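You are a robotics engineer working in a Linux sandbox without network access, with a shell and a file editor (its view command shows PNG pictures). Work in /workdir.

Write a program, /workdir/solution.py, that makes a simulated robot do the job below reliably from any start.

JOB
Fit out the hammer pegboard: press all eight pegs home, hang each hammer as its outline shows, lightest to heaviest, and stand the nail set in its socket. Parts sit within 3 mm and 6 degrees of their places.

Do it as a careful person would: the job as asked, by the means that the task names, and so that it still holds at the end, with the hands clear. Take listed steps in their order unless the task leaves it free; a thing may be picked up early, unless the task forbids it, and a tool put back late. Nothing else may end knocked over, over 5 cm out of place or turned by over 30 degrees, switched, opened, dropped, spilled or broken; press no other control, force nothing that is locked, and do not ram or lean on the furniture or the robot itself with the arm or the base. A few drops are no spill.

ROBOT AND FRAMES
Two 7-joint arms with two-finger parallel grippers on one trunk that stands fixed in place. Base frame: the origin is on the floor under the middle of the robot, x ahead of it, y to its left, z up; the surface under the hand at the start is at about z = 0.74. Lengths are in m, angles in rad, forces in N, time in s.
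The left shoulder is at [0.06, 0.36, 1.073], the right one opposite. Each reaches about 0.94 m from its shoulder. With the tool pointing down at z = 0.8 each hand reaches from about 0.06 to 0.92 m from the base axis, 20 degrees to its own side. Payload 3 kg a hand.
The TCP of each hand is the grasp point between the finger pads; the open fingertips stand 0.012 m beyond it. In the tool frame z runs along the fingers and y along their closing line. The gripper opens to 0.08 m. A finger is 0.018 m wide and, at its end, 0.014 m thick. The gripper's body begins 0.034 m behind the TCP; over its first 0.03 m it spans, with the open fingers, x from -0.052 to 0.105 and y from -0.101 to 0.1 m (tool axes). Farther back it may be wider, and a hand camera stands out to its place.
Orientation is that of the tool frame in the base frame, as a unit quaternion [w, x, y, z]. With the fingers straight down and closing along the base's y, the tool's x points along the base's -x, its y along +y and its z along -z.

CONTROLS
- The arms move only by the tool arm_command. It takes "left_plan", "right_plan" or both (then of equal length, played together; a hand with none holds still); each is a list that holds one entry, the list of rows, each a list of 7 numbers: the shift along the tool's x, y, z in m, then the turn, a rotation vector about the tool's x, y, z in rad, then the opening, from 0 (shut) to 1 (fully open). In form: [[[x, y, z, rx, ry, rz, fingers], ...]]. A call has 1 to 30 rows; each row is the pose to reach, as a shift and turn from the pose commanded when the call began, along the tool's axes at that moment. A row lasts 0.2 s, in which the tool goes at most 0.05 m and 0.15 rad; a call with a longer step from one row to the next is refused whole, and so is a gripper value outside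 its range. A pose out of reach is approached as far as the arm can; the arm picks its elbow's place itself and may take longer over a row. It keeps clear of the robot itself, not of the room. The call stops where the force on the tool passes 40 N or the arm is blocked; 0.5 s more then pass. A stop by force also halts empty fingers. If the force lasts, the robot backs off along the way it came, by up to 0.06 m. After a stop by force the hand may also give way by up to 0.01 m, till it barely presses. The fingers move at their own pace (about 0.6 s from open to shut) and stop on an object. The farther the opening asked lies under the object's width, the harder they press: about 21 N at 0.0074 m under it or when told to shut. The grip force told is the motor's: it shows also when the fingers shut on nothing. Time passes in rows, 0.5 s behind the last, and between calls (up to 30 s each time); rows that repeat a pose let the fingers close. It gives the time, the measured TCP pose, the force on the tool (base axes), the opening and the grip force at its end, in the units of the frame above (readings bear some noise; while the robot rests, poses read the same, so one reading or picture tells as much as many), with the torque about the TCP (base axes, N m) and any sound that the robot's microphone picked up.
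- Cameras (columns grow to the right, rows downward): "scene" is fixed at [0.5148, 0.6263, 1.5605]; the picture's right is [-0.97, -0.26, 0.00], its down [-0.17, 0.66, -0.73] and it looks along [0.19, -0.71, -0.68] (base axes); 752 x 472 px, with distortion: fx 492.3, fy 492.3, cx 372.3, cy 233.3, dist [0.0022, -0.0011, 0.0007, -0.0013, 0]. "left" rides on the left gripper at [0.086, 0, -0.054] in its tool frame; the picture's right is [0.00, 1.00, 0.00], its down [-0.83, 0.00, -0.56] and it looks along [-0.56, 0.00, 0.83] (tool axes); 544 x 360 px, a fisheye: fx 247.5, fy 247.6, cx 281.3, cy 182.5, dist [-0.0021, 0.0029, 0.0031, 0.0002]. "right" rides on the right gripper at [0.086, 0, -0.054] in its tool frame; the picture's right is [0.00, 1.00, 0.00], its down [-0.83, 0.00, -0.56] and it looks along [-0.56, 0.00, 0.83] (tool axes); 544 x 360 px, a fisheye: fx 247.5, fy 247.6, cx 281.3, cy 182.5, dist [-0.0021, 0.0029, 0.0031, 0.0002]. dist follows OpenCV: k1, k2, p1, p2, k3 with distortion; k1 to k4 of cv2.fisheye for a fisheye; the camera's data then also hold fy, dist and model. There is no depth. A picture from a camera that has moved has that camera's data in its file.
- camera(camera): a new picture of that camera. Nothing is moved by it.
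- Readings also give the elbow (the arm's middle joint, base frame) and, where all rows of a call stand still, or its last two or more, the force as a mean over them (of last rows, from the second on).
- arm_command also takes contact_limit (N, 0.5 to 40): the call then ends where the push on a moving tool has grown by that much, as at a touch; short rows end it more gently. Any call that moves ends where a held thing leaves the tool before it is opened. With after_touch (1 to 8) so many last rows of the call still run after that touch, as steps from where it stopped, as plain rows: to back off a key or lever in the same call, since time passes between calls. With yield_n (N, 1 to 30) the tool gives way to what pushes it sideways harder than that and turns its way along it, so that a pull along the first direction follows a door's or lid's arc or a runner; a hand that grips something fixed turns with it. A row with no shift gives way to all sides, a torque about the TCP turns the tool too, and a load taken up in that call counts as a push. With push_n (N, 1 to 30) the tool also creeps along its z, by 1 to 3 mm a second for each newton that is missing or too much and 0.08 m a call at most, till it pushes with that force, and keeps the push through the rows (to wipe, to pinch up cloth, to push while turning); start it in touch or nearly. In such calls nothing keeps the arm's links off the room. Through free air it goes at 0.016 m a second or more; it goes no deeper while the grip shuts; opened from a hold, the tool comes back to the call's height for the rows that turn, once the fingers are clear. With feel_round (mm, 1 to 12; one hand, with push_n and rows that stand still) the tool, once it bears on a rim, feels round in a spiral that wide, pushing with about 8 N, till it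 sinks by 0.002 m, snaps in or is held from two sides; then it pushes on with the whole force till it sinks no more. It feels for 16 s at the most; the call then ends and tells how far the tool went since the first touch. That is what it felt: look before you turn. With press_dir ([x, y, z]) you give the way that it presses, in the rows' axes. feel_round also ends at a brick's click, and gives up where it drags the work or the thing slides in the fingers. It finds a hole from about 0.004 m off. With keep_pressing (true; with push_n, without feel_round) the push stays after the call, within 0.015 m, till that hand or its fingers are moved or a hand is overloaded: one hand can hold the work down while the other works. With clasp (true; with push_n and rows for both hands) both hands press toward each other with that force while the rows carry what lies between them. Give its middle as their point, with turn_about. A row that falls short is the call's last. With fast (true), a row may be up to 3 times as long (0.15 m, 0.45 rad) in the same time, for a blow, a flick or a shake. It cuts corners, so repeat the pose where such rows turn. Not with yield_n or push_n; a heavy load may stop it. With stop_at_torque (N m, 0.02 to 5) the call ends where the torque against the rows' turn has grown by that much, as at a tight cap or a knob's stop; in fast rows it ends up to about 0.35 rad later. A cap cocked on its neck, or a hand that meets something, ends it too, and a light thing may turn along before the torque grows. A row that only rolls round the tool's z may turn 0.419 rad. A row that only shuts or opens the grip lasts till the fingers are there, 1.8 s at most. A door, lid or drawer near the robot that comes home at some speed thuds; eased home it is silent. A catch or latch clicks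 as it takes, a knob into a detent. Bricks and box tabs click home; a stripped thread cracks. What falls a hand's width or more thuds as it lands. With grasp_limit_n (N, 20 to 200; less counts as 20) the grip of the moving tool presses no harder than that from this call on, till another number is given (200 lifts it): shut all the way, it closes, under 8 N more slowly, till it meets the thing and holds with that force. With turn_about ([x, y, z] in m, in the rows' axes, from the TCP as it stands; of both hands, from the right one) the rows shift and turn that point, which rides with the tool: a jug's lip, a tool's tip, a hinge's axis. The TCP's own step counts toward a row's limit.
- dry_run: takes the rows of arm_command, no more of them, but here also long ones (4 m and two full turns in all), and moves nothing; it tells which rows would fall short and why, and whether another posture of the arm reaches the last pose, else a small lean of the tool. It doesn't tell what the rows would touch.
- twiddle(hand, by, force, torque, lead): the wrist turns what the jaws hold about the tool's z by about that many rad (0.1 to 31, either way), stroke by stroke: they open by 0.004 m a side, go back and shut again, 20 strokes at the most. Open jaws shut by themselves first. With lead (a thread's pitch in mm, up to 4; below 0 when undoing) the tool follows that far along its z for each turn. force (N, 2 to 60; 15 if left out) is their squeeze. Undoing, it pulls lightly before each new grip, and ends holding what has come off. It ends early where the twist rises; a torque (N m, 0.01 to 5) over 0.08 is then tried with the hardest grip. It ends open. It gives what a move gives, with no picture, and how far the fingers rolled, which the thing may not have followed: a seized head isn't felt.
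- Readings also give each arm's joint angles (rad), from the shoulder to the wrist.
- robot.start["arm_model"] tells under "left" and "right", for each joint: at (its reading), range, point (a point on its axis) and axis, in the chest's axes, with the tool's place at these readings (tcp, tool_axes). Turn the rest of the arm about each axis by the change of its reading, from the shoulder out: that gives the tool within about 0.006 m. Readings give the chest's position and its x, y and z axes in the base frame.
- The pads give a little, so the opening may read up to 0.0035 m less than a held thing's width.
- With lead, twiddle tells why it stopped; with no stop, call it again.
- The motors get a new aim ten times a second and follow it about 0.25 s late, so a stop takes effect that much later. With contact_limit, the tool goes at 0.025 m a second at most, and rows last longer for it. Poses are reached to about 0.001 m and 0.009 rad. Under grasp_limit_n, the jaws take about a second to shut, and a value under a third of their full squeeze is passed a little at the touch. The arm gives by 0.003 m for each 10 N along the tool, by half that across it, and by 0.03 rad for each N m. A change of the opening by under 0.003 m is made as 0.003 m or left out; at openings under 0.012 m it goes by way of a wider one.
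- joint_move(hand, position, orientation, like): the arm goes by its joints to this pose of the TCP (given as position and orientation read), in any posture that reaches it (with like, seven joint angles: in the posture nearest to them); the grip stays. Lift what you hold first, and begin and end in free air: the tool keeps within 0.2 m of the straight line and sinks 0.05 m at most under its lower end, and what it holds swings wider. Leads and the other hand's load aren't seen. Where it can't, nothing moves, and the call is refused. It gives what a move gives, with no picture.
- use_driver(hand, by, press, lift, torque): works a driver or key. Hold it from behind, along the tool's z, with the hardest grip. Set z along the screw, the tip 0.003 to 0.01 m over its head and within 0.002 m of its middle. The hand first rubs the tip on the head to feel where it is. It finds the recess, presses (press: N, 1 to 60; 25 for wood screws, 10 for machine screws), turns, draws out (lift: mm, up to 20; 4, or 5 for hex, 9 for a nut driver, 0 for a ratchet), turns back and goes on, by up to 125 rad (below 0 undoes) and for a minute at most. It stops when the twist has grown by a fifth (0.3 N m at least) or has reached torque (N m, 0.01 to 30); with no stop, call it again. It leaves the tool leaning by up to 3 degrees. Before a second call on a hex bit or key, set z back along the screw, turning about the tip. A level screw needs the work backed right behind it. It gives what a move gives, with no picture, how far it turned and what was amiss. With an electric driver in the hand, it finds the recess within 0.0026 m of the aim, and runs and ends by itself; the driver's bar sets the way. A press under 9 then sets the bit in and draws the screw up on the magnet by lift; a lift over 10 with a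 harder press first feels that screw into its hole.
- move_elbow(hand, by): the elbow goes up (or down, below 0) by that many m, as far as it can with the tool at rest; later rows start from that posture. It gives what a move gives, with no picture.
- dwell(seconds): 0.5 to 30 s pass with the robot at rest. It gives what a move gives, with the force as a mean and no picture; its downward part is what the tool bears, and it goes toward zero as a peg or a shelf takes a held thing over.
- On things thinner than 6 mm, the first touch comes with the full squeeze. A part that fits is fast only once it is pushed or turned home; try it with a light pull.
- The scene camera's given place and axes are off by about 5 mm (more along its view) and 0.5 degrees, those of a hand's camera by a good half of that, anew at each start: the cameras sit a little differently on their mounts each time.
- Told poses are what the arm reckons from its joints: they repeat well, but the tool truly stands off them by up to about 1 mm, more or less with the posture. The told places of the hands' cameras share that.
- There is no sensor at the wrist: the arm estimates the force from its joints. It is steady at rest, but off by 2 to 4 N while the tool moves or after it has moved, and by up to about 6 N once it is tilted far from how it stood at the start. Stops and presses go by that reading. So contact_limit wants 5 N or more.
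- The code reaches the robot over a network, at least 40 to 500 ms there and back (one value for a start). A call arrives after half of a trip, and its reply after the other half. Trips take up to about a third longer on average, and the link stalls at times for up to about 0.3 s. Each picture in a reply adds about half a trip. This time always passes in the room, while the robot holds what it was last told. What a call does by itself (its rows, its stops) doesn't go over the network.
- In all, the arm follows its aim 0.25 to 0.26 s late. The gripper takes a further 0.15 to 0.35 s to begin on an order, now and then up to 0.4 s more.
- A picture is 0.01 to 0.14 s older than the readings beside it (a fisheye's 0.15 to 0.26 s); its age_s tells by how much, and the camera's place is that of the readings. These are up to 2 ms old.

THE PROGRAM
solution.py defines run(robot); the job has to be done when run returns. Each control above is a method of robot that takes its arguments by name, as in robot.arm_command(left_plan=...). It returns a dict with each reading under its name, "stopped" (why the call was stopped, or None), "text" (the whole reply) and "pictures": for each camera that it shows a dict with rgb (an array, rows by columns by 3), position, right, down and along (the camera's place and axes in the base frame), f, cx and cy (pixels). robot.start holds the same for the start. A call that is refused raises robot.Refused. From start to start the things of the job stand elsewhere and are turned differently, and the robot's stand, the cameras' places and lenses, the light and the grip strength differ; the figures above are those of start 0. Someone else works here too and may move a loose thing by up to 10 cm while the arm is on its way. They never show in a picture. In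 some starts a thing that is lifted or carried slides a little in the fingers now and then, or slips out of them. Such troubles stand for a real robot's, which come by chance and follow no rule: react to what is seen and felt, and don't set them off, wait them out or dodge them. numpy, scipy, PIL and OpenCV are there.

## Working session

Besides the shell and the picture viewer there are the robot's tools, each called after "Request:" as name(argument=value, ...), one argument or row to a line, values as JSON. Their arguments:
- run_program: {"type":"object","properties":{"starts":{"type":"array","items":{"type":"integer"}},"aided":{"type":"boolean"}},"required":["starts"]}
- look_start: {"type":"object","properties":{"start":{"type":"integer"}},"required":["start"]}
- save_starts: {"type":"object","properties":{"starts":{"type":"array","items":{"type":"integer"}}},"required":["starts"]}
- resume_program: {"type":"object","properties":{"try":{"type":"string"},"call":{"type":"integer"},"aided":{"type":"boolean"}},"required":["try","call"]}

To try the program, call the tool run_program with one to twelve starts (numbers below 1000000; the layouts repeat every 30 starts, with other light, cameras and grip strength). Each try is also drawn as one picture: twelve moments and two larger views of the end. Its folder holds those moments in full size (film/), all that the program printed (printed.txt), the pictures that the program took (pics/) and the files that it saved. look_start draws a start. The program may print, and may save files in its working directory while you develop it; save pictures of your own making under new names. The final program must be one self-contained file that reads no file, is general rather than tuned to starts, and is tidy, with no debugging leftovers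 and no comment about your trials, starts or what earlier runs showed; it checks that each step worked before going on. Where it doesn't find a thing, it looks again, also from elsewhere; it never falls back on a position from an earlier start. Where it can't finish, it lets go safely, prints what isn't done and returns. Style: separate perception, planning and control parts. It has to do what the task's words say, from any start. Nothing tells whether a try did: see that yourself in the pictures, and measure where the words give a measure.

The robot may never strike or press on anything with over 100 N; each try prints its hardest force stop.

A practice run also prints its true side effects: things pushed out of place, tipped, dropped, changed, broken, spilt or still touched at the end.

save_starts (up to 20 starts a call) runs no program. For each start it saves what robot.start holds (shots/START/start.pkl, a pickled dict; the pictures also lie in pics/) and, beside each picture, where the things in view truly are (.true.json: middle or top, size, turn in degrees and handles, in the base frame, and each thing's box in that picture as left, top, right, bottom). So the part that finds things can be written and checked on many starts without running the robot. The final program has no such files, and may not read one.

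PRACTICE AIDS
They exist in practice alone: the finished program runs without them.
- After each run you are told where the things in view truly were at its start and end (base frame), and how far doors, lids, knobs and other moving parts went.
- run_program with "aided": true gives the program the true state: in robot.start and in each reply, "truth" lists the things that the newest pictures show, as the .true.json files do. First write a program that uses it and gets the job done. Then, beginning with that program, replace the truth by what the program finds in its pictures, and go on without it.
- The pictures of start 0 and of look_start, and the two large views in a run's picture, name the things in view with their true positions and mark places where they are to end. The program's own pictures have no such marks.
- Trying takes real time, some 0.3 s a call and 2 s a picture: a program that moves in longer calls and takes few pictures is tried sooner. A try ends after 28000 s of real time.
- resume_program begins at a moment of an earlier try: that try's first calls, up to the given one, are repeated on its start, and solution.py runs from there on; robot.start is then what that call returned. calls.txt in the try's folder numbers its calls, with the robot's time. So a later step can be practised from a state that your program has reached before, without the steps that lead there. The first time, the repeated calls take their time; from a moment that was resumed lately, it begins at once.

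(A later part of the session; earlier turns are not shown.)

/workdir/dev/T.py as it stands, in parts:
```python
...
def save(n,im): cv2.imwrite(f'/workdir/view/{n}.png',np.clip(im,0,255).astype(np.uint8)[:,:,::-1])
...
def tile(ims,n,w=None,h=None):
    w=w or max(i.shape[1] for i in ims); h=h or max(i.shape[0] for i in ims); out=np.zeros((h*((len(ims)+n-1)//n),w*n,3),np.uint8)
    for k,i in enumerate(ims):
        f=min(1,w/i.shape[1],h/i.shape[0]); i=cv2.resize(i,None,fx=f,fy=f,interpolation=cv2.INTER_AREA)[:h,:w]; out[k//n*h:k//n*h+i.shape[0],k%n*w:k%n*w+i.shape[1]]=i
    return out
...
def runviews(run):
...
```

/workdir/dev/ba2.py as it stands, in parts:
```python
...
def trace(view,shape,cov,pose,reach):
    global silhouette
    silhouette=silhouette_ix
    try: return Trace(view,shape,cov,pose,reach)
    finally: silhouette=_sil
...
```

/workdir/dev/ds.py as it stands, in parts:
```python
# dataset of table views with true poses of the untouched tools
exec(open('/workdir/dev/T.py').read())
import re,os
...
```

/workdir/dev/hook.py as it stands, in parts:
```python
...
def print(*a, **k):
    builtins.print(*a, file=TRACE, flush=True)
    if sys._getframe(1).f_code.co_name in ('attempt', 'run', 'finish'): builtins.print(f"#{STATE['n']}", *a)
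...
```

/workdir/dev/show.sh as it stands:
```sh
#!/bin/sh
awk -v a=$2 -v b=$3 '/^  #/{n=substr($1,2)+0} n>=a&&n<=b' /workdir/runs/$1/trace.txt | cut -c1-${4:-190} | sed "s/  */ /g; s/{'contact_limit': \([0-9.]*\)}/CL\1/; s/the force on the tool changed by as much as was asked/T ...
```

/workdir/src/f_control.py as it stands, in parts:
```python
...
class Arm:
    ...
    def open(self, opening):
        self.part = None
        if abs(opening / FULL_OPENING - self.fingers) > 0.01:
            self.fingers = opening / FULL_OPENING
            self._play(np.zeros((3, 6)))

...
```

Request:
run_program(
  starts=[13506,14622,15735,16850,17961,19072,20183,21294,22405,23517,24628,25739],
)

```text
start 13506: the program ran to its end; ended at 733 s after 392 calls; force stops 0; side effects: none; picture: runs/020_start13506/film.png
truly, at the start (base frame, m): yellow tack hammer middle [0.701, -0.135, 0.748], turned -96.0 degrees; green curved claw hammer middle [0.679, -0.31, 0.751], turned -88.0 degrees; black straight claw hammer middle [0.691, 0.288, 0.752], turned -84.0 degrees; white cross peen hammer middle [0.709, 0.111, 0.753], turned -100.0 degrees; nail set middle [0.684, -0.384, 0.756], turned -90.0 degrees; hammer peg middle [0.622, 0.009, 0.782], turned -90.0 degrees; hammer peg middle [0.622, -0.039, 0.782], turned -90.0 degrees; hammer peg middle [0.664, 0.009, 0.782], turned -90.0 degrees; hammer peg middle [0.664, -0.039, 0.782], turned -90.0 degrees; hammer peg middle [0.706, 0.009, 0.782], turned -90.0 degrees; hammer peg middle [0.706, -0.039, 0.782], turned -90.0 degrees; hammer peg middle [0.748, 0.009, 0.782], turned -90.0 degrees; hammer peg middle [0.748, -0.039, 0.782], turned -90.0 degrees
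truly, at the end (base frame, m): yellow tack hammer middle [0.856, 0.189, 0.917], turned -90.0 degrees; green curved claw hammer middle [0.853, 0.071, 0.905], turned -90.0 degrees; black straight claw hammer middle [0.854, -0.072, 0.9], turned -91.0 degrees; white cross peen hammer middle [0.851, -0.194, 0.909], turned -89.0 degrees; nail set middle [0.839, -0.259, 0.877], turned -90.0 degrees; hammer peg middle [0.848, 0.164, 1.008], turned 90.0 degrees; hammer peg middle [0.848, 0.206, 1.008], turned -90.0 degrees; hammer peg middle [0.848, 0.095, 1.006], turned 91.0 degrees; hammer peg middle [0.848, 0.048, 1.001], turned 90.0 degrees; hammer peg middle [0.848, -0.044, 1.0], turned 89.0 degrees; hammer peg middle [0.848, -0.093, 1.007], turned 53.0 degrees; hammer peg middle [0.848, -0.215, 0.991], turned -88.0 degrees; hammer peg middle [0.848, -0.169, 0.991], turned -90.0 degrees
#392 Done: the pegs, the hammers and the nail set are home.
#392 calls 392 t 732.6 cpu 46.998245305

start 14622: the program ran to its end; ended at 965 s after 437 calls; force stops 0; side effects: none; picture: runs/020_start14622/film.png
truly, at the start (base frame, m): yellow tack hammer middle [0.705, -0.185, 0.748], turned -95.0 degrees; green curved claw hammer middle [0.691, -0.331, 0.751], turned -101.0 degrees; black straight claw hammer middle [0.672, 0.223, 0.752], turned -83.0 degrees; white cross peen hammer middle [0.698, 0.059, 0.753], turned -101.0 degrees; nail set middle [0.684, -0.434, 0.756], turned -90.0 degrees; hammer peg middle [0.622, -0.041, 0.782], turned -90.0 degrees; hammer peg middle [0.622, -0.089, 0.782], turned -90.0 degrees; hammer peg middle [0.664, -0.041, 0.782], turned -90.0 degrees; hammer peg middle [0.664, -0.089, 0.782], turned -90.0 degrees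; hammer peg middle [0.706, -0.041, 0.782], turned -90.0 degrees; hammer peg middle [0.706, -0.089, 0.782], turned -90.0 degrees; hammer peg middle [0.748, -0.041, 0.782], turned -90.0 degrees; hammer peg middle [0.748, -0.089, 0.782], turned -90.0 degrees
truly, at the end (base frame, m): yellow tack hammer middle [0.856, 0.138, 0.917], turned -90.0 degrees; green curved claw hammer middle [0.853, 0.021, 0.905], turned -90.0 degrees; black straight claw hammer middle [0.855, -0.122, 0.9], turned -89.0 degrees; white cross peen hammer middle [0.851, -0.244, 0.909], turned -89.0 degrees; nail set middle [0.839, -0.308, 0.877], turned -90.0 degrees; hammer peg middle [0.848, 0.156, 1.008], turned 90.0 degrees; hammer peg middle [0.848, 0.114, 1.008], turned 33.0 degrees; hammer peg middle [0.848, 0.045, 1.006], turned 90.0 degrees; hammer peg middle [0.848, -0.002, 1.001], turned 90.0 degrees; hammer peg middle [0.848, -0.094, 0.999], turned 77.0 degrees; hammer peg middle [0.848, -0.142, 1.006], turned 94.0 degrees; hammer peg middle [0.848, -0.265, 0.991], turned -88.0 degrees; hammer peg middle [0.848, -0.219, 0.991], turned -90.0 degrees
#340 12 oz straight claw hammer: it doesn't sit right
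#437 Done: the pegs, the hammers and the nail set are home.
#437 calls 437 t 964.5 cpu 54.789068922

start 15735: the program ran to its end; ended at 794 s after 441 calls; force stops 0; side effects: none; picture: runs/020_start15735/film.png
truly, at the start (base frame, m): yellow tack hammer middle [0.722, -0.228, 0.748], turned -95.0 degrees; green curved claw hammer middle [0.734, -0.378, 0.751], turned -83.0 degrees; black straight claw hammer middle [0.733, 0.171, 0.752], turned -91.0 degrees; white cross peen hammer middle [0.728, 0.008, 0.753], turned -72.0 degrees; nail set middle [0.734, -0.484, 0.756], turned -90.0 degrees; hammer peg middle [0.672, -0.091, 0.782], turned -90.0 degrees; hammer peg middle [0.672, -0.139, 0.782], turned -90.0 degrees; hammer peg middle [0.714, -0.091, 0.782], turned -90.0 degrees; hammer peg middle [0.714, -0.139, 0.782], turned -90.0 degrees; hammer peg middle [0.756, -0.091, 0.782], turned -90.0 degrees; hammer peg middle [0.756, -0.139, 0.782], turned -90.0 degrees; hammer peg middle [0.798, -0.091, 0.782], turned -90.0 degrees; hammer peg middle [0.798, -0.139, 0.782], turned -90.0 degrees
truly, at the end (base frame, m): yellow tack hammer middle [0.907, 0.088, 0.917], turned -90.0 degrees; green curved claw hammer middle [0.903, -0.029, 0.905], turned -91.0 degrees; black straight claw hammer middle [0.904, -0.171, 0.9], turned -90.0 degrees; white cross peen hammer middle [0.901, -0.294, 0.909], turned -89.0 degrees; nail set middle [0.889, -0.359, 0.877], turned -90.0 degrees; hammer peg middle [0.898, 0.106, 1.008], turned 90.0 degrees; hammer peg middle [0.898, 0.064, 1.008], turned -14.0 degrees; hammer peg middle [0.898, -0.005, 1.006], turned 88.0 degrees; hammer peg middle [0.898, -0.051, 1.002], turned -93.0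 degrees; hammer peg middle [0.898, -0.192, 1.007], turned 91.0 degrees; hammer peg middle [0.898, -0.143, 1.0], turned 90.0 degrees; hammer peg middle [0.898, -0.269, 0.991], turned -90.0 degrees; hammer peg middle [0.898, -0.315, 0.991], turned -89.0 degrees
#232 4 oz tack hammer: no grasp takes it home
#441 Done: the pegs, the hammers and the nail set are home.
#441 calls 441 t 793.8 cpu 60.236158337

start 16850: the program ran to its end; ended at 1028 s after 539 calls; force stops 0; side effects: none; picture: runs/020_start16850/film.png
truly, at the start (base frame, m): yellow tack hammer middle [0.704, -0.161, 0.748], turned -94.0 degrees; green curved claw hammer middle [0.761, -0.296, 0.751], turned -98.0 degrees; black straight claw hammer middle [0.743, 0.29, 0.752], turned -83.0 degrees; white cross peen hammer middle [0.712, 0.125, 0.753], turned -80.0 degrees; nail set middle [0.734, -0.384, 0.756], turned -90.0 degrees; hammer peg middle [0.672, 0.009, 0.782], turned -90.0 degrees; hammer peg middle [0.672, -0.039, 0.782], turned -90.0 degrees; hammer peg middle [0.714, 0.009, 0.782], turned -90.0 degrees; hammer peg middle [0.714, -0.039, 0.782], turned -90.0 degrees; hammer peg middle [0.756, 0.009, 0.782], turned -90.0 degrees; hammer peg middle [0.756, -0.039, 0.782], turned -90.0 degrees; hammer peg middle [0.798, 0.009, 0.782], turned -90.0 degrees; hammer peg middle [0.798, -0.039, 0.782], turned -90.0 degrees
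truly, at the end (base frame, m): yellow tack hammer middle [0.906, 0.189, 0.917], turned -90.0 degrees; green curved claw hammer middle [0.904, 0.071, 0.905], turned -90.0 degrees; black straight claw hammer middle [0.711, -0.015, 0.771], turned -90.0 degrees; white cross peen hammer middle [0.902, -0.193, 0.909], turned -89.0 degrees; nail set middle [0.891, -0.258, 0.877], turned -90.0 degrees; hammer peg middle [0.898, 0.164, 1.008], turned 90.0 degrees; hammer peg middle [0.898, 0.206, 1.008], turned -90.0 degrees; hammer peg middle [0.898, 0.095, 1.006], turned 90.0 degrees; hammer peg middle [0.898, 0.048, 1.001], turned 89.0 degrees; hammer peg middle [0.898, -0.093, 1.007], turned 90.0 degrees; hammer peg middle [0.898, -0.044, 1.001], turned 90.0 degrees; hammer peg middle [0.898, -0.215, 0.991], turned 7.0 degrees; hammer peg middle [0.898, -0.169, 0.991], turned -85.0 degrees
#356 12 oz straight claw hammer: things lie otherwise than they did
#364 12 oz straight claw hammer: no grasp takes it home
#372 12 oz straight claw hammer: things lie otherwise than they did
#380 12 oz straight claw hammer: no grasp takes it home
#388 12 oz straight claw hammer: things lie otherwise than they did
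#396 12 oz straight claw hammer: no grasp takes it home
#404 12 oz straight claw hammer: things lie otherwise than they did
#476 12 oz straight claw hammer: things lie otherwise than they did
#484 12 oz straight claw hammer: no grasp takes it home
#492 12 oz straight claw hammer: things lie otherwise than they did
#500 12 oz straight claw hammer: no grasp takes it home
#508 12 oz straight claw hammer: things lie otherwise than they did
#516 12 oz straight claw hammer: no grasp takes it home
#524 12 oz straight claw hammer: things lie otherwise than they did
#539 Not done: 12 oz straight claw hammer.
#539 calls 539 t 1027.6 cpu 92.183828937

start 17961: the program ran to its end; ended at 962 s after 486 calls; force stops 0; side effects: none; picture: runs/020_start17961/film.png
truly, at the start (base frame, m): yellow tack hammer middle [0.667, -0.151, 0.748], turned -106.0 degrees; green curved claw hammer middle [0.661, -0.308, 0.751], turned -88.0 degrees; black straight claw hammer middle [0.702, 0.281, 0.752], turned -90.0 degrees; white cross peen hammer middle [0.723, 0.122, 0.753], turned -84.0 degrees; nail set middle [0.684, -0.384, 0.756], turned -90.0 degrees; hammer peg middle [0.622, 0.009, 0.782], turned -90.0 degrees; hammer peg middle [0.622, -0.039, 0.782], turned -90.0 degrees; hammer peg middle [0.664, 0.009, 0.782], turned -90.0 degrees; hammer peg middle [0.664, -0.039, 0.782], turned -90.0 degrees; hammer peg middle [0.706, 0.009, 0.782], turned -90.0 degrees; hammer peg middle [0.706, -0.039, 0.782], turned -90.0 degrees; hammer peg middle [0.748, 0.009, 0.782], turned -90.0 degrees; hammer peg middle [0.748, -0.039, 0.782], turned -90.0 degrees
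truly, at the end (base frame, m): yellow tack hammer middle [0.856, 0.189, 0.917], turned -90.0 degrees; green curved claw hammer middle [0.853, 0.071, 0.905], turned -90.0 degrees; black straight claw hammer middle [0.853, -0.071, 0.901], turned -89.0 degrees; white cross peen hammer middle [0.851, -0.194, 0.909], turned -90.0 degrees; nail set middle [0.82, -0.202, 0.745], turned -8.0 degrees; hammer peg middle [0.848, 0.164, 1.008], turned 90.0 degrees; hammer peg middle [0.848, 0.206, 1.008], turned -90.0 degrees; hammer peg middle [0.848, 0.095, 1.006], turned 90.0 degrees; hammer peg middle [0.848, 0.048, 1.001], turned 90.0 degrees; hammer peg middle [0.848, -0.044, 1.001], turned 90.0 degrees; hammer peg middle [0.848, -0.093, 1.007], turned 11.0 degrees; hammer peg middle [0.848, -0.215, 0.99], turned 6.0 degrees; hammer peg middle [0.848, -0.169, 0.991], turned -90.0 degrees
#369 16 oz cross peen hammer: it doesn't sit right
#405 nail set: it slipped out of the fingers
#420 nail set: no grasp takes it home
#423 nail set: no grasp takes it home
#426 nail set: no grasp takes it home
#429 nail set: no grasp takes it home
#432 nail set: no grasp takes it home
#435 nail set: no grasp takes it home
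#453 nail set: no grasp takes it home
#456 nail set: no grasp takes it home
#459 nail set: no grasp takes it home
#462 nail set: no grasp takes it home
#465 nail set: no grasp takes it home
#468 nail set: no grasp takes it home
#471 nail set: no grasp takes it home
#486 Not done: nail set.
#486 calls 486 t 961.8 cpu 80.149393768

start 19072: the program ran to its end; ended at 810 s after 430 calls; force stops 0; side effects: none; picture: runs/020_start19072/film.png
truly, at the start (base frame, m): yellow tack hammer middle [0.717, -0.146, 0.748], turned -86.0 degrees; green curved claw hammer middle [0.668, -0.311, 0.751], turned -89.0 degrees; black straight claw hammer middle [0.711, 0.302, 0.752], turned -89.0 degrees; white cross peen hammer middle [0.734, 0.134, 0.753], turned -83.0 degrees; nail set middle [0.684, -0.384, 0.756], turned -90.0 degrees; hammer peg middle [0.622, 0.009, 0.782], turned -90.0 degrees; hammer peg middle [0.622, -0.039, 0.782], turned -90.0 degrees; hammer peg middle [0.664, 0.009, 0.782], turned -90.0 degrees; hammer peg middle [0.664, -0.039, 0.782], turned -90.0 degrees; hammer peg middle [0.706, 0.009, 0.782], turned -90.0 degrees; hammer peg middle [0.706, -0.039, 0.782], turned -90.0 degrees; hammer peg middle [0.748, 0.009, 0.782], turned -90.0 degrees; hammer peg middle [0.748, -0.039, 0.782], turned -90.0 degrees
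truly, at the end (base frame, m): yellow tack hammer middle [0.855, 0.189, 0.917], turned -90.0 degrees; green curved claw hammer middle [0.853, 0.071, 0.905], turned -91.0 degrees; black straight claw hammer middle [0.853, -0.071, 0.9], turned -90.0 degrees; white cross peen hammer middle [0.85, -0.195, 0.909], turned -89.0 degrees; nail set middle [0.841, -0.258, 0.877], turned -90.0 degrees; hammer peg middle [0.848, 0.164, 1.008], turned 90.0 degrees; hammer peg middle [0.848, 0.206, 1.008], turned -90.0 degrees; hammer peg middle [0.848, 0.096, 1.006], turned 90.0 degrees; hammer peg middle [0.848, 0.049, 1.002], turned 89.0 degrees; hammer peg middle [0.848, -0.043, 1.001], turned 89.0 degrees; hammer peg middle [0.848, -0.092, 1.007], turned -2.0 degrees; hammer peg middle [0.848, -0.215, 0.991], turned -87.0 degrees; hammer peg middle [0.848, -0.169, 0.991], turned -90.0 degrees
#430 Done: the pegs, the hammers and the nail set are home.
#430 calls 430 t 809.7 cpu 53.391980232

start 20183: the program ran to its end; ended at 699 s after 402 calls; force stops 0; side effects: none; picture: runs/020_start20183/film.png
truly, at the start (base frame, m): yellow tack hammer middle [0.664, -0.042, 0.748], turned -90.0 degrees; green curved claw hammer middle [0.685, -0.175, 0.751], turned -90.0 degrees; black straight claw hammer middle [0.713, 0.384, 0.752], turned -80.0 degrees; white cross peen hammer middle [0.728, 0.228, 0.753], turned -95.0 degrees; nail set middle [0.684, -0.284, 0.756], turned -90.0 degrees; hammer peg middle [0.622, 0.109, 0.782], turned -90.0 degrees; hammer peg middle [0.622, 0.061, 0.782], turned -90.0 degrees; hammer peg middle [0.664, 0.109, 0.782], turned -90.0 degrees; hammer peg middle [0.664, 0.061, 0.782], turned -90.0 degrees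; hammer peg middle [0.706, 0.109, 0.782], turned -90.0 degrees; hammer peg middle [0.706, 0.061, 0.782], turned -90.0 degrees; hammer peg middle [0.748, 0.109, 0.782], turned -90.0 degrees; hammer peg middle [0.748, 0.061, 0.782], turned -90.0 degrees
truly, at the end (base frame, m): yellow tack hammer middle [0.856, 0.289, 0.917], turned -90.0 degrees; green curved claw hammer middle [0.854, 0.171, 0.905], turned -90.0 degrees; black straight claw hammer middle [0.853, 0.028, 0.901], turned -90.0 degrees; white cross peen hammer middle [0.852, -0.095, 0.909], turned -88.0 degrees; nail set middle [0.84, -0.158, 0.877], turned -90.0 degrees; hammer peg middle [0.848, -0.069, 0.991], turned 93.0 degrees; hammer peg middle [0.848, -0.115, 0.991], turned 92.0 degrees; hammer peg middle [0.848, 0.056, 1.0], turned -161.0 degrees; hammer peg middle [0.848, 0.007, 1.007], turned 91.0 degrees; hammer peg middle [0.848, 0.149, 1.001], turned 90.0 degrees; hammer peg middle [0.848, 0.195, 1.006], turned -83.0 degrees; hammer peg middle [0.848, 0.264, 1.008], turned 89.0 degrees; hammer peg middle [0.848, 0.306, 1.008], turned -90.0 degrees
#402 Done: the pegs, the hammers and the nail set are home.
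#402 calls 402 t 698.7 cpu 47.708705056

start 21294: the program ran to its end; ended at 911 s after 453 calls; force stops 0; side effects: none; picture: runs/020_start21294/film.png
truly, at the start (base frame, m): yellow tack hammer middle [0.707, -0.161, 0.748], turned -95.0 degrees; green curved claw hammer middle [0.723, -0.278, 0.751], turned -91.0 degrees; black straight claw hammer middle [0.755, 0.263, 0.752], turned -99.0 degrees; white cross peen hammer middle [0.711, 0.089, 0.753], turned -90.0 degrees; nail set middle [0.734, -0.384, 0.756], turned -90.0 degrees; hammer peg middle [0.672, 0.009, 0.782], turned -90.0 degrees; hammer peg middle [0.672, -0.039, 0.782], turned -90.0 degrees; hammer peg middle [0.714, 0.009, 0.782], turned -90.0 degrees; hammer peg middle [0.714, -0.039, 0.782], turned -90.0 degrees; hammer peg middle [0.756, 0.009, 0.782], turned -90.0 degrees; hammer peg middle [0.756, -0.039, 0.782], turned -90.0 degrees; hammer peg middle [0.798, 0.009, 0.782], turned -90.0 degrees; hammer peg middle [0.798, -0.039, 0.782], turned -90.0 degrees
truly, at the end (base frame, m): yellow tack hammer middle [0.906, 0.189, 0.917], turned -90.0 degrees; green curved claw hammer middle [0.903, 0.071, 0.905], turned -91.0 degrees; black straight claw hammer middle [0.903, -0.071, 0.901], turned -90.0 degrees; white cross peen hammer middle [0.903, -0.195, 0.909], turned -89.0 degrees; nail set middle [0.891, -0.259, 0.877], turned -90.0 degrees; hammer peg middle [0.898, 0.164, 1.008], turned 90.0 degrees; hammer peg middle [0.898, 0.206, 1.008], turned -90.0 degrees; hammer peg middle [0.898, 0.096, 1.006], turned 90.0 degrees; hammer peg middle [0.898, 0.049, 1.002], turned 89.0 degrees; hammer peg middle [0.898, -0.092, 1.007], turned 91.0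 degrees; hammer peg middle [0.898, -0.044, 1.001], turned 90.0 degrees; hammer peg middle [0.898, -0.215, 0.991], turned -30.0 degrees; hammer peg middle [0.898, -0.169, 0.991], turned -85.0 degrees
#453 Done: the pegs, the hammers and the nail set are home.
#453 calls 453 t 910.8 cpu 56.031535588

start 22405: the program ran to its end; ended at 759 s after 429 calls; force stops 0; side effects: none; picture: runs/020_start22405/film.png
truly, at the start (base frame, m): yellow tack hammer middle [0.685, -0.232, 0.748], turned -92.0 degrees; green curved claw hammer middle [0.71, -0.35, 0.751], turned -92.0 degrees; black straight claw hammer middle [0.705, 0.21, 0.752], turned -85.0 degrees; white cross peen hammer middle [0.713, 0.054, 0.753], turned -81.0 degrees; nail set middle [0.684, -0.434, 0.756], turned -90.0 degrees; hammer peg middle [0.622, -0.041, 0.782], turned -90.0 degrees; hammer peg middle [0.622, -0.089, 0.782], turned -90.0 degrees; hammer peg middle [0.664, -0.041, 0.782], turned -90.0 degrees; hammer peg middle [0.664, -0.089, 0.782], turned -90.0 degrees; hammer peg middle [0.706, -0.041, 0.782], turned -90.0 degrees; hammer peg middle [0.706, -0.089, 0.782], turned -90.0 degrees; hammer peg middle [0.748, -0.041, 0.782], turned -90.0 degrees; hammer peg middle [0.748, -0.089, 0.782], turned -90.0 degrees
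truly, at the end (base frame, m): yellow tack hammer middle [0.856, 0.139, 0.917], turned -90.0 degrees; green curved claw hammer middle [0.854, 0.021, 0.905], turned -91.0 degrees; black straight claw hammer middle [0.852, -0.122, 0.9], turned -90.0 degrees; white cross peen hammer middle [0.85, -0.244, 0.909], turned -89.0 degrees; nail set middle [0.84, -0.308, 0.877], turned -90.0 degrees; hammer peg middle [0.848, 0.156, 1.008], turned 90.0 degrees; hammer peg middle [0.848, 0.114, 1.008], turned -139.0 degrees; hammer peg middle [0.848, 0.045, 1.005], turned 87.0 degrees; hammer peg middle [0.848, -0.001, 1.002], turned 89.0 degrees; hammer peg middle [0.848, -0.093, 1.0], turned 84.0 degrees; hammer peg middle [0.848, -0.142, 1.007], turned 90.0 degrees; hammer peg middle [0.848, -0.265, 0.991], turned -4.0 degrees; hammer peg middle [0.848, -0.219, 0.991], turned -90.0 degrees
#429 Done: the pegs, the hammers and the nail set are home.
#429 calls 429 t 758.6 cpu 56.905424167

start 23517: the program ran to its end; ended at 699 s after 395 calls; force stops 0; side effects: none; picture: runs/020_start23517/film.png
truly, at the start (base frame, m): yellow tack hammer middle [0.663, -0.15, 0.748], turned -110.0 degrees; green curved claw hammer middle [0.687, -0.305, 0.751], turned -90.0 degrees; black straight claw hammer middle [0.72, 0.269, 0.752], turned -94.0 degrees; white cross peen hammer middle [0.658, 0.116, 0.753], turned -80.0 degrees; nail set middle [0.684, -0.384, 0.756], turned -90.0 degrees; hammer peg middle [0.622, 0.009, 0.782], turned -90.0 degrees; hammer peg middle [0.622, -0.039, 0.782], turned -90.0 degrees; hammer peg middle [0.664, 0.009, 0.782], turned -90.0 degrees; hammer peg middle [0.664, -0.039, 0.782], turned -90.0 degrees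; hammer peg middle [0.706, 0.009, 0.782], turned -90.0 degrees; hammer peg middle [0.706, -0.039, 0.782], turned -90.0 degrees; hammer peg middle [0.748, 0.009, 0.782], turned -90.0 degrees; hammer peg middle [0.748, -0.039, 0.782], turned -90.0 degrees
truly, at the end (base frame, m): yellow tack hammer middle [0.855, 0.188, 0.917], turned -90.0 degrees; green curved claw hammer middle [0.853, 0.073, 0.905], turned -91.0 degrees; black straight claw hammer middle [0.853, -0.071, 0.9], turned -90.0 degrees; white cross peen hammer middle [0.851, -0.195, 0.909], turned -90.0 degrees; nail set middle [0.839, -0.26, 0.877], turned -89.0 degrees; hammer peg middle [0.848, 0.164, 1.008], turned 90.0 degrees; hammer peg middle [0.848, 0.206, 1.008], turned -90.0 degrees; hammer peg middle [0.848, 0.096, 1.006], turned 90.0 degrees; hammer peg middle [0.848, 0.049, 1.001], turned 89.0 degrees; hammer peg middle [0.848, -0.044, 1.0], turned 89.0 degrees; hammer peg middle [0.848, -0.093, 1.007], turned -89.0 degrees; hammer peg middle [0.848, -0.215, 0.991], turned -88.0 degrees; hammer peg middle [0.848, -0.169, 0.991], turned -90.0 degrees
#395 Done: the pegs, the hammers and the nail set are home.
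#395 calls 395 t 698.9 cpu 54.105412968

start 24628: the program ran to its end; ended at 835 s after 422 calls; force stops 0; side effects: none; picture: runs/020_start24628/film.png
truly, at the start (base frame, m): yellow tack hammer middle [0.686, -0.143, 0.748], turned -86.0 degrees; green curved claw hammer middle [0.72, -0.261, 0.751], turned -91.0 degrees; black straight claw hammer middle [0.689, 0.275, 0.752], turned -89.0 degrees; white cross peen hammer middle [0.723, 0.122, 0.753], turned -100.0 degrees; nail set middle [0.684, -0.384, 0.756], turned -90.0 degrees; hammer peg middle [0.622, 0.009, 0.782], turned -90.0 degrees; hammer peg middle [0.622, -0.039, 0.782], turned -90.0 degrees; hammer peg middle [0.664, 0.009, 0.782], turned -90.0 degrees; hammer peg middle [0.664, -0.039, 0.782], turned -90.0 degrees; hammer peg middle [0.706, 0.009, 0.782], turned -90.0 degrees; hammer peg middle [0.706, -0.039, 0.782], turned -90.0 degrees; hammer peg middle [0.748, 0.009, 0.782], turned -90.0 degrees; hammer peg middle [0.748, -0.039, 0.782], turned -90.0 degrees
truly, at the end (base frame, m): yellow tack hammer middle [0.855, 0.188, 0.917], turned -90.0 degrees; green curved claw hammer middle [0.852, 0.07, 0.905], turned -91.0 degrees; black straight claw hammer middle [0.853, -0.071, 0.9], turned -89.0 degrees; white cross peen hammer middle [0.85, -0.194, 0.909], turned -90.0 degrees; nail set middle [0.84, -0.259, 0.877], turned -89.0 degrees; hammer peg middle [0.848, 0.164, 1.008], turned 90.0 degrees; hammer peg middle [0.848, 0.206, 1.008], turned -90.0 degrees; hammer peg middle [0.848, 0.095, 1.006], turned 90.0 degrees; hammer peg middle [0.848, 0.048, 1.001], turned 90.0 degrees; hammer peg middle [0.848, -0.044, 1.001], turned 89.0 degrees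; hammer peg middle [0.848, -0.093, 1.007], turned -15.0 degrees; hammer peg middle [0.848, -0.215, 0.991], turned -87.0 degrees; hammer peg middle [0.848, -0.169, 0.991], turned -90.0 degrees
#422 Done: the pegs, the hammers and the nail set are home.
#422 calls 422 t 834.5 cpu 52.932044221

start 25739: the program ran to its end; ended at 793 s after 410 calls; force stops 0; side effects: none; picture: runs/020_start25739/film.png
truly, at the start (base frame, m): yellow tack hammer middle [0.692, -0.161, 0.748], turned -81.0 degrees; green curved claw hammer middle [0.657, -0.299, 0.751], turned -90.0 degrees; black straight claw hammer middle [0.685, 0.259, 0.752], turned -91.0 degrees; white cross peen hammer middle [0.703, 0.107, 0.753], turned -96.0 degrees; nail set middle [0.684, -0.384, 0.756], turned -90.0 degrees; hammer peg middle [0.622, 0.009, 0.782], turned -90.0 degrees; hammer peg middle [0.622, -0.039, 0.782], turned -90.0 degrees; hammer peg middle [0.664, 0.009, 0.782], turned -90.0 degrees; hammer peg middle [0.664, -0.039, 0.782], turned -90.0 degrees; hammer peg middle [0.706, 0.009, 0.782], turned -90.0 degrees; hammer peg middle [0.706, -0.039, 0.782], turned -90.0 degrees; hammer peg middle [0.748, 0.009, 0.782], turned -90.0 degrees; hammer peg middle [0.748, -0.039, 0.782], turned -90.0 degrees
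truly, at the end (base frame, m): yellow tack hammer middle [0.856, 0.189, 0.917], turned -90.0 degrees; green curved claw hammer middle [0.854, 0.072, 0.905], turned -90.0 degrees; black straight claw hammer middle [0.853, -0.071, 0.901], turned -90.0 degrees; white cross peen hammer middle [0.851, -0.194, 0.909], turned -90.0 degrees; nail set middle [0.839, -0.259, 0.877], turned -90.0 degrees; hammer peg middle [0.848, 0.164, 1.008], turned 90.0 degrees; hammer peg middle [0.848, 0.206, 1.008], turned -90.0 degrees; hammer peg middle [0.848, 0.095, 1.006], turned 90.0 degrees; hammer peg middle [0.848, 0.049, 1.001], turned 89.0 degrees; hammer peg middle [0.848, -0.043, 1.001], turned 89.0 degrees; hammer peg middle [0.848, -0.092, 1.007], turned 18.0 degrees; hammer peg middle [0.848, -0.215, 0.991], turned -88.0 degrees; hammer peg middle [0.848, -0.169, 0.991], turned -90.0 degrees
#410 Done: the pegs, the hammers and the nail set are home.
#410 calls 410 t 792.7 cpu 50.979549183
```

```bash
cd /workdir && dev/show.sh 020_start16850 338 375 150; echo; dev/show.sh 020_start17961 385 424 150
```

```text
 #338 t=652 arm_c l [807.9 299.7 776.3] F[0.1, 0.5, -7.7] o21.6 
 #339 t=654 arm_c l [808.6 299.4 836.6] F[1.5, -0.3, -5.8] o21.6 
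fit_held black s=0.95 v=0.58 moved [ 0.6 -0.1 -0.6 -0.4 0.3 0.6] (0.1s)
 #342 t=657 joint l [754.5 155.5 876.2] F[0.5, 0.8, -5.7] o21.6 
 #343 t=658 joint l [759. 50.3 861.7] F[0.1, -0.1, -6.3] o21.6 
 #344 t=660 joint l [776.6 -14.3 837.2] F[0.6, 0.2, -6.4] o21.6 
 #345 t=661 arm_c l [776. -15.3 800.1] F[0.2, 1.0, -3.9] o21.6 
 #346 t=665 arm_c l [776.9 -14.9 777.3] F[-0.3, 0.1, -4.8] o21.6 CL9.0 
 #347 t=667 arm_c l [776.9 -14.9 777.3] F[0.0, 0.0, -0.9] o43.6 
 #348 t=670 arm_c l [741.5 -14.1 838.1] F[-1.0, -0.7, -2.2] o43.6 
plan_fetch right black cost 0.78 (0.6s)
 #349 t=672 joint l [611.4 157.9 959.7] F[0.7, -0.4, 0.0] o43.6 
 #350 t=674 joint l [ 480.4 328.7 1079.8] F[-0.4, -0.8, -1.8] o43.6 
 #351 t=676 joint l [ 349.3 499.7 1200.5] F[-1.2, -0.1, -2.0] o43.6 
 #352 t=678 joint r [ 496. -317.7 1065.7] F[0.9, -1.2, -2.9] o42.8 
 #353 t=679 joint r [ 625.7 -155.7 946.4] F[-0.6, 0.9, 1.2] o42.8 
 #354 t=681 joint r [738.6 -14.8 842.3] F[-1.5, -0.4, 0.6] o42.8 
seen ['bl 0.94/0.92', 'wh 0.93/0.85']
update black [ 1.6 2.6 1.2 -0.1 0.2 -8. ] 
12 oz straight claw hammer: things lie otherwise than they did
plan_fetch None (0.6s)
plan_relay None (1.3s)
best_choice None (1.4s)
 #357 t=688 joint r [ 609.4 -176.7 961.7] F[-1.0, 2.0, -0.6] o42.8 
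 #358 t=690 joint r [ 479.6 -338.4 1080.9] F[0.7, 0.9, -0.3] o42.8 
 #359 t=692 joint r [ 349.9 -500.3 1200.2] F[-1.8, 0.1, -2.5] o42.8 
 #360 t=694 joint l [ 475.3 306.6 1085.3] F[0.4, -0.7, -0.4] o43.6 
 #361 t=696 joint l [587.5 136.5 982.3] F[0.8, -2.3, -0.2] o43.6 
 #362 t=697 joint l [685.6 -12.3 892.3] F[0.6, -1.7, -0.8] o43.6 
seen ['bl 0.77/0.88', 'wh 0.84/1.00']
update black [-1.4 -0.8 -0.1 -0. -0.2 8. ] 
12 oz straight claw hammer: no grasp takes it home
plan_fetch right black cost 0.78 (0.5s)
 #365 t=701 joint l [574.2 158. 995.1] F[1.3, 0.8, -0.2] o43.6 
 #366 t=703 joint l [ 462.1 329.4 1097.9] F[1.7, -0.3, -0.3] o43.6 
 #367 t=704 joint l [ 349.7 500.1 1199.9] F[0.7, -2.1, 0.2] o43.6 
 #368 t=706 joint r [ 496.4 -318.1 1065.4] F[-1.6, -2.2, -0.1] o42.8 
 #369 t=708 joint r [ 626.6 -155.9 945.7] F[-0.6, 0.1, 0.4] o42.8 
 #370 t=710 joint r [739.7 -12.9 841.9] F[-1.7, -0.2, -0.5] o42.8 
seen ['bl 0.94/0.91', 'wh 0.96/0.84']
update black [ 1.4 0.4 0.1 0.2 0.4 -8.1] 
12 oz straight claw hammer: things lie otherwise than they did
plan_fetch None (0.7s)
plan_relay None (1.3s)
best_choice None (1.4s)
 #373 t=717 joint r [ 609.7 -176.4 961.2] F[-0.8, -0.3, -1.6] o42.8 
 #374 t=719 joint r [ 479.8 -338.1 1080.6] F[-0.5, 1.1, -1.8] o42.8 
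 #375 t=721 joint r [ 349.4 -500.5 1200.2] F[-0.3, 0.1, -2.2] o42.8 

 #385 t=782 arm_c r [ 849.2 -192.3 958.3] F[-0.6, -0.8, 1.2] o42.7 
 #386 t=785 arm_c r [ 764.3 -192.1 958. ] F[1.6, 2.5, 1.5] o42.7 
fit_placed white s=0.99 v=0.68 off [-0.5 -0.2 1.2 0.2 -2.1 -2.5] (0.0s)
misplacement 0.69 (0.0s)
plan_fetch right red cost 1.00 (0.3s)
 #389 t=788 arm_c r [ 764.3 -192. 957.8] F[1.5, 2.5, 1.6] o34.6 
 #390 t=790 joint r [ 723.1 -239.9 954.9] F[0.9, 0.4, 2.8] o34.6 
 #391 t=792 joint r [ 699.1 -288.5 934.7] F[-0.2, -0.1, 1.9] o34.6 
 #392 t=794 joint r [ 698.4 -336.6 891.2] F[2.5, -0.6, 2.4] o34.6 
 #393 t=796 joint r [ 714.5 -384.8 831.1] F[1.6, -0.4, 1.0] o34.6 
seen ['re 0.87/1.00']
update red [ 0. 0.5 0.1 -0.2 -0. 0. ] 
gap 4.3
 #396 t=799 arm_c r [ 719.7 -384.5 796.3] F[1.2, -2.9, 1.9] o34.6 
 #397 t=804 arm_c r [ 723.9 -384.1 761.6] F[1.2, -1.9, 1.8] o34.6 CL9.0 
 #398 t=806 arm_c r [ 724.7 -384.6 761.8] F[0.5, -1.7, 0.4] o10.6 
 #399 t=807 arm_c r [ 724.4 -384.8 771.5] F[1.5, -0.6, -1.9] o10.6 
 #400 t=808 arm_c r [ 724.4 -384.7 781.8] F[2.6, 0.3, -1.4] o10.6 
 #401 t=811 arm_c r [ 724.5 -384.3 842.2] F[1.3, -0.4, -1.0] o10.6 
 #402 t=813 joint r [ 733.2 -353.2 875.6] F[-0.5, -2.8, 2.2] o10.6 
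 #403 t=816 joint r [ 742.4 -320.9 908.3] F[1.2, -4.2, 1.1] o10.6 
 #404 t=818 joint r [ 752.2 -284.2 946.9] F[0.8, -0.2, 0.2] o10.6 
 #405 t=820 joint r [ 759.5 -258.8 974.9] F[1.8, 0.3, 1.1] o0.0 the held thing left the tool ['heard: thud']
nail set: it slipped out of the fingers
 #406 t=822 joint r [ 656.7 -319. 1031.6] F[3.1, 0.8, 3.6] o0.0 
 #407 t=824 joint r [ 554.4 -379.1 1087.8] F[2.2, 1.0, 1.5] o0.0 
 #408 t=826 joint r [ 452.5 -439.5 1144.2] F[2.4, -0.1, 1.8] o0.0 
 #409 t=828 joint r [ 349.7 -500.1 1199.8] F[2.6, -1.9, -1.0] o0.0 
 #410 t=831 joint l [ 519.1 313.2 1087.3] F[-0.3, -0.4, 0.1] o42.2 
 #411 t=833 joint l [688.7 124.3 974.5] F[-0.2, -1.6, -0.8] o42.2 
search_resting red s=0.95 v=1.00 (0.9s)
seen 
update red FOUND 
plan_fetch None (0.5s)
plan_relay None (0.9s)
best_choice None (0.8s)
 #414 t=841 joint l [ 505.1 327.8 1096.5] F[-0.8, -0.7, 1.8] o42.2 
 #415 t=843 joint l [ 349.8 500.6 1199.8] F[2.6, -1.7, -0.4] o42.2 
 #416 t=845 joint r [ 504.2 -388.5 1080.5] F[-0.9, -0.4, 0.9] o0.0 
 #417 t=847 joint r [ 641. -289.4 973.7] F[-0.4, -3.6, 2.3] o0.0 
 #418 t=849 joint r [ 760.5 -203.1 880. ] F[-1.0, -2.2, 1.4] o0.0 
seen ['re 1.00/1.00']
update red [ 0. -1.5 0.9 0.3 -0. -0. ] 
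nail set: no grasp takes it home
plan_fetch None (0.5s)
plan_relay None (0.6s)
best_choice None (0.5s)
 #421 t=853 joint r [ 761.6 -203.3 880. ] F[-1.4, -2.1, 1.5] o0.0 
seen ['re 0.99/1.00']
update red [ 0. 0.1 0. -0.2 -0. -0. ] 
nail set: no grasp takes it home
plan_fetch None (0.4s)
plan_relay None (0.5s)
best_choice None (0.5s)
 #424 t=858 joint r [ 761.6 -203.2 880. ] F[-1.5, -2.2, 1.5] o0.0 
seen ['re 0.98/1.00']
update red [ 0. 0. -0.1 -0.1 0. 0. ] 
nail set: no grasp takes it home
plan_fetch None (0.6s)
plan_relay None (0.5s)
best_choice None (0.4s)
```

```bash
cd /workdir && cat > dev/v1.py <<'E'
exec(open('/workdir/dev/T.py').read())
ims=[]
for run,a,b,n in [x.split(':') for x in sys.argv[1:]]:
    S,L,V=runviews(run)
    for k in [k for k in V if int(a)<=k<=int(b)][:int(n)]:
        im=np.ascontiguousarray(np.clip(255*(V[k].rgb/255)**0.8,0,255).astype(np.uint8)); cv2.putText(im,f'{run[9:]} {k} {V[k].hand}',(10,20),0,0.6,(255,0,0),2); ims.append(im)
save('a',tile(ims,3))
E
python3 dev/v1.py 020_start16850:350:375:3 020_start17961:390:424:6
```

```text
(no output)
```

View /workdir/view/a.png

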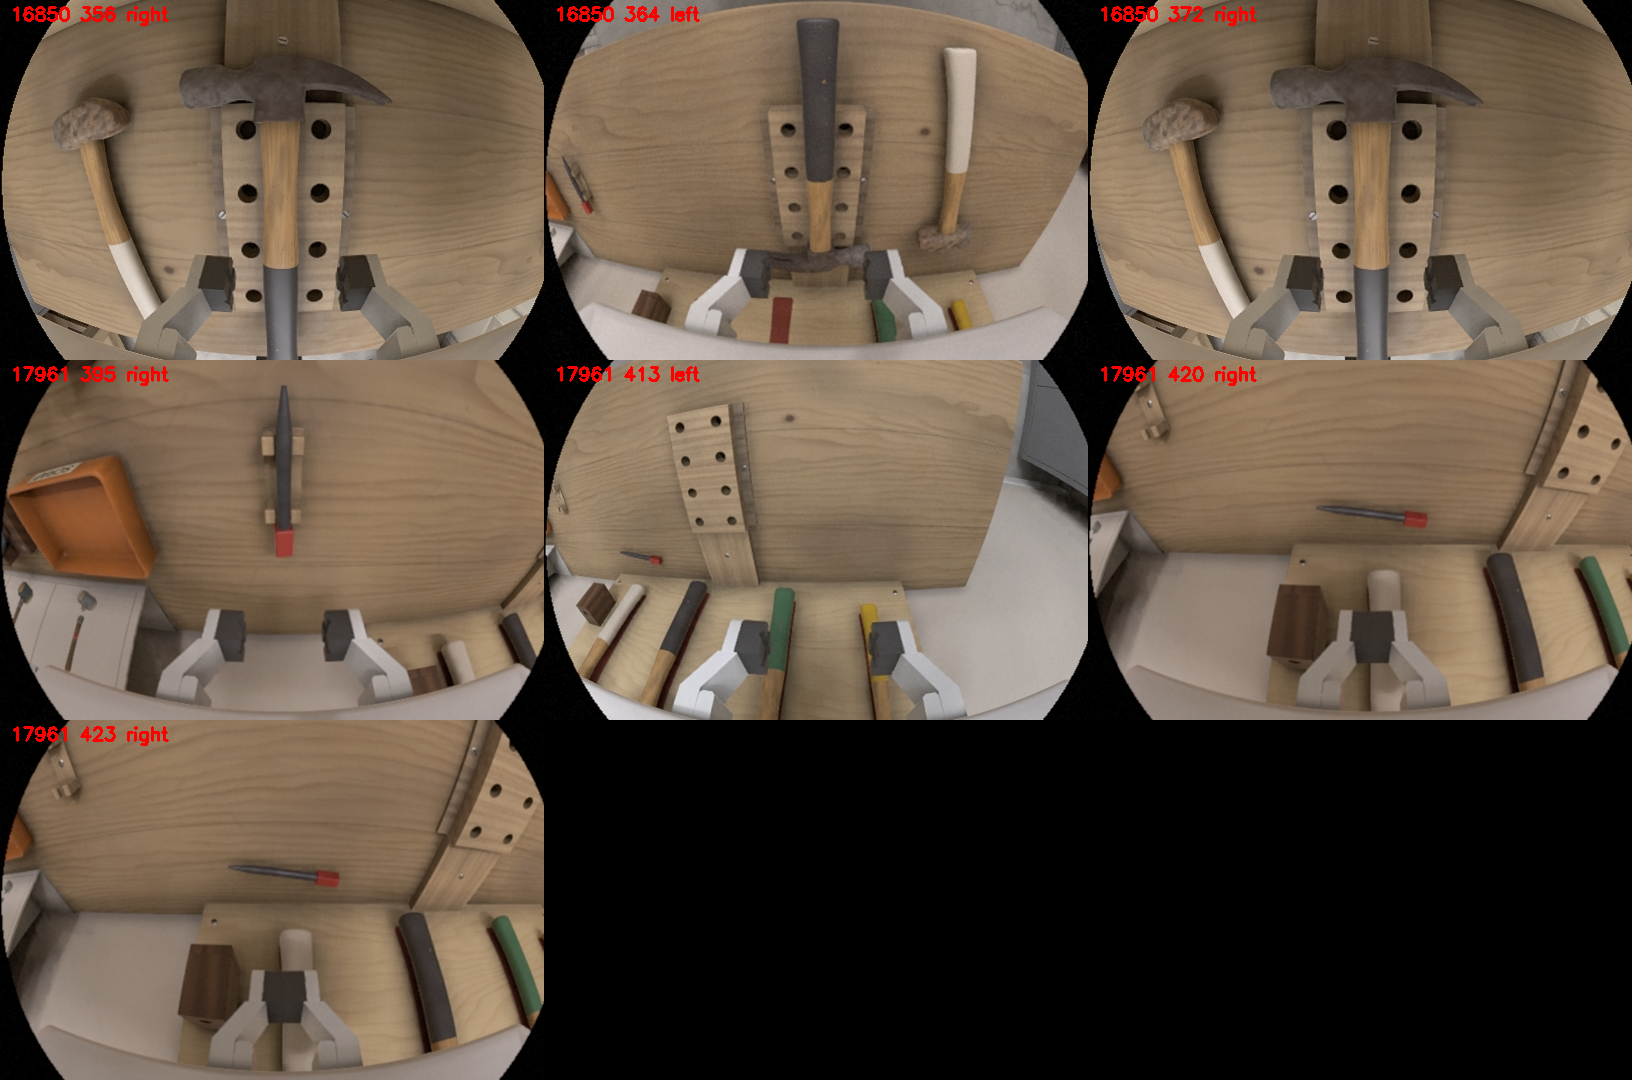

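```bash
cd /workdir && python3 - <<'E'
import re,glob,numpy as np
for d in sorted(glob.glob('runs/01[78]_*')+glob.glob('runs/020_*')):
    out=[]
    for m in re.finditer(r'fit_held (\w+) s=(\S+) v=(\S+) moved \[([^\]]*)\]',open(d+'/trace.txt').read()):
        v=np.array(m[4].split(),float)
        if float(m[2])>0.5 and (abs(v[:3]).max()>4 or (m[1] in('walnut','red') and abs(v[4])>4)): out.append(f'{m[1]} {v[[0,2,4]]}')
    if out: print(d[5:],' '.join(out))
E
dev/show.sh 020_start14622 322 362 150 | grep -v joint; echo; dev/show.sh 020_start17961 355 387 150 | grep -v joint
```

```text
017_start467 yellow [-1.5 -5.1 -0.6] green [  7.5  -0.8 -25.5] black [ 5.8  2.6 -0.4]
017_start588 green [ 1.4 -6.2 12. ] green [5.6 6.  3.6]
018_start1020 white [ 4.1  0.8 19.9]
018_start7149 green [ 4.4  5.8 10.6]
020_start22405 walnut [ 1.2 -4.7 -0.7]
020_start23517 yellow [ 1.5 -4.4 -0. ]
 #322 t=717 arm_c l [726.1 231.3 757.4] F[-0.9, 0.8, 1.0] o20.7 
 #323 t=718 arm_c l [725.3 231.5 766.1] F[0.2, -0.5, -3.4] o20.7 
 #324 t=720 arm_c l [725.9 231.6 776.9] F[-0.8, 0.6, -3.5] o20.7 
 #325 t=722 arm_c l [725.7 231.4 836.9] F[-0.6, -0.4, -4.9] o20.7 
 #329 t=731 arm_c l [ 764.2 -117.3 976.2] F[-0.7, 1.0, -3.2] o20.7 
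fit_held black s=0.88 v=0.59 moved [ 0.3 -0. 0.5 0.1 9.3 0.1] (0.1s)
fit_board s=0.96 v=0.34 [870.2 -65.3 739.7] yaw -0.14 (0.1s)
gap 2.7
 #332 t=736 arm_c l [ 767.1 -117.2 975.7] F[0.3, 0.7, -2.0] o20.7 
 #333 t=742 arm_c l [ 843.2 -115.5 976. ] F[-0.5, -0.2, -1.2] o20.7 CL9.0 
 #334 t=744 arm_c l [ 841.6 -115.2 967. ] F[0.3, 0.4, -1.3] o20.7 CL7 
 #335 t=746 arm_c l [ 841. -114.3 963.8] F[0.5, 0.5, -1.3] o20.7 CL5 
 #336 t=748 arm_c l [ 840.7 -114. 964.3] F[0.1, 1.1, 1.9] o43.5 
 #337 t=752 arm_c l [ 756.4 -114.4 963.4] F[-1.2, -0.1, 3.1] o43.5 
 #338 t=753 arm_c l [ 761.3 -119.1 955.2] F[-1.1, 0.1, 2.3] o43.5 
fit_placed black s=0.93 v=0.67 off [-10.9 1.2 -1.5 -0.6 -1.1 -7.1] (0.0s)
misplacement 1.59 (0.0s)
12 oz straight claw hammer: it doesn't sit right
plan_fetch right black cost 1.25 (0.5s)
gap 2.5
 #349 t=774 arm_c r [ 792.9 -118. 954.4] F[1.3, 3.5, 1.0] o42.8 
 #350 t=780 arm_c r [ 835.6 -118. 954.3] F[0.8, 3.8, 0.0] o42.8 CL9.0 
 #351 t=783 arm_c r [ 835.6 -117.9 954.4] F[0.4, 3.5, 0.0] o20.7 
 #352 t=784 arm_c r [ 835.6 -117.9 956.9] F[1.9, 4.0, -5.3] o20.7 
 #353 t=786 arm_c r [ 845.2 -117.2 975.1] F[1.1, 3.9, -4.4] o20.7 
 #354 t=789 arm_c r [ 735.6 -117.5 976. ] F[3.2, 3.5, -2.8] o20.7 
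 #356 t=792 arm_c r [ 764. -117.2 975.3] F[1.3, 3.0, -2.9] o20.7 
fit_held black s=0.89 v=0.65 moved [ 2. -0. -0. -0.3 -1.3 -2.2] (0.1s)
fit_board s=0.89 v=0.32 [871.1 -64.8 740.5] yaw -0.01 (0.1s)
gap 1.2
 #359 t=796 arm_c r [ 765.8 -116.6 976.3] F[1.1, 3.0, -4.7] o20.7 
 #360 t=802 arm_c r [ 845.5 -115.9 976.4] F[0.8, 3.2, -4.0] o20.7 CL9.0 
 #361 t=805 arm_c r [ 846.2 -118.1 959.9] F[1.2, 4.3, -2.9] o20.7 CL7 
 #362 t=807 arm_c r [ 845.8 -117.9 956.7] F[2.3, 4.2, -2.3] o20.7 CL5 

 #359 t=728 arm_c r [ 763.8 -192.1 966.1] F[-0.6, 1.7, -3.8] o19.7 
fit_held white s=0.95 v=0.45 moved [-0.3 -0.2 1.2 0.2 7.2 1.1] (0.1s)
fit_board s=0.99 v=0.10 [868.3 -15.9 741.2] yaw -0.10 (0.1s)
gap 3.1
 #362 t=731 arm_c r [ 764.7 -192.6 967.5] F[0.9, 2.3, -4.4] o19.7 
 #363 t=737 arm_c r [ 844.4 -192.6 966.6] F[1.5, 3.4, -5.7] o19.7 CL9.0 
 #364 t=739 arm_c r [ 844.5 -193.4 961.7] F[2.3, 4.3, -4.3] o19.7 CL7 
 #365 t=741 arm_c r [ 845.3 -193.2 958.4] F[2.9, 3.3, -3.1] o19.7 CL5 
 #366 t=742 arm_c r [ 845.2 -193.2 958.4] F[2.9, 3.2, 0.7] o42.7 
 #367 t=746 arm_c r [ 759.7 -192.5 959.8] F[0.4, 1.1, 0.8] o42.7 
fit_placed white s=0.96 v=0.60 off [ 0.2 0.5 -0.3 0.6 -2.8 -3.3] (0.0s)
misplacement 1.00 (0.0s)
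16 oz cross peen hammer: it doesn't sit right
plan_fetch right white cost 1.48 (0.4s)
gap 1.6
 #371 t=750 arm_c r [ 808.6 -191.2 957.7] F[-1.5, 2.5, 0.0] o42.7 
 #372 t=756 arm_c r [ 851.3 -191.2 958.1] F[0.0, 2.2, 1.8] o42.7 CL9.0 
 #373 t=758 arm_c r [ 851.2 -191.2 958.2] F[0.3, 1.9, 1.8] o19.7 
 #374 t=759 arm_c r [ 851. -191.1 960.4] F[0.3, 3.4, -5.0] o19.7 
 #375 t=760 arm_c r [ 847.3 -192.1 966.3] F[2.4, 1.5, -7.3] o19.7 
 #376 t=764 arm_c r [ 737.1 -191.8 966.1] F[3.9, 3.0, -3.1] o19.7 
 #378 t=766 arm_c r [ 766.2 -192.7 966.5] F[0.9, 2.3, -3.1] o19.7 
fit_held white s=0.97 v=0.47 moved [-2. -0.2 0.1 0.1 0.8 2.9] (0.0s)
fit_board s=0.97 v=0.10 [871.7 -12.6 741.3] yaw -0.13 (0.1s)
gap 3.1
 #381 t=770 arm_c r [ 769.3 -191.2 964.9] F[1.7, 0.1, -4.0] o19.7 
 #382 t=776 arm_c r [ 849.7 -191.6 965.2] F[-1.1, 1.8, -5.1] o19.7 CL9.0 
 #383 t=777 arm_c r [ 849.4 -192.4 960.5] F[-0.1, 1.3, -4.0] o19.7 CL7 
 #384 t=779 arm_c r [ 849.3 -192.3 958.3] F[-0.4, -0.2, -0.3] o19.7 CL5 
 #385 t=782 arm_c r [ 849.2 -192.3 958.3] F[-0.6, -0.8, 1.2] o42.7 
 #386 t=785 arm_c r [ 764.3 -192.1 958. ] F[1.6, 2.5, 1.5] o42.7 
fit_placed white s=0.99 v=0.68 off [-0.5 -0.2 1.2 0.2 -2.1 -2.5] (0.0s)
misplacement 0.69 (0.0s)
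plan_fetch right red cost 1.00 (0.3s)
```

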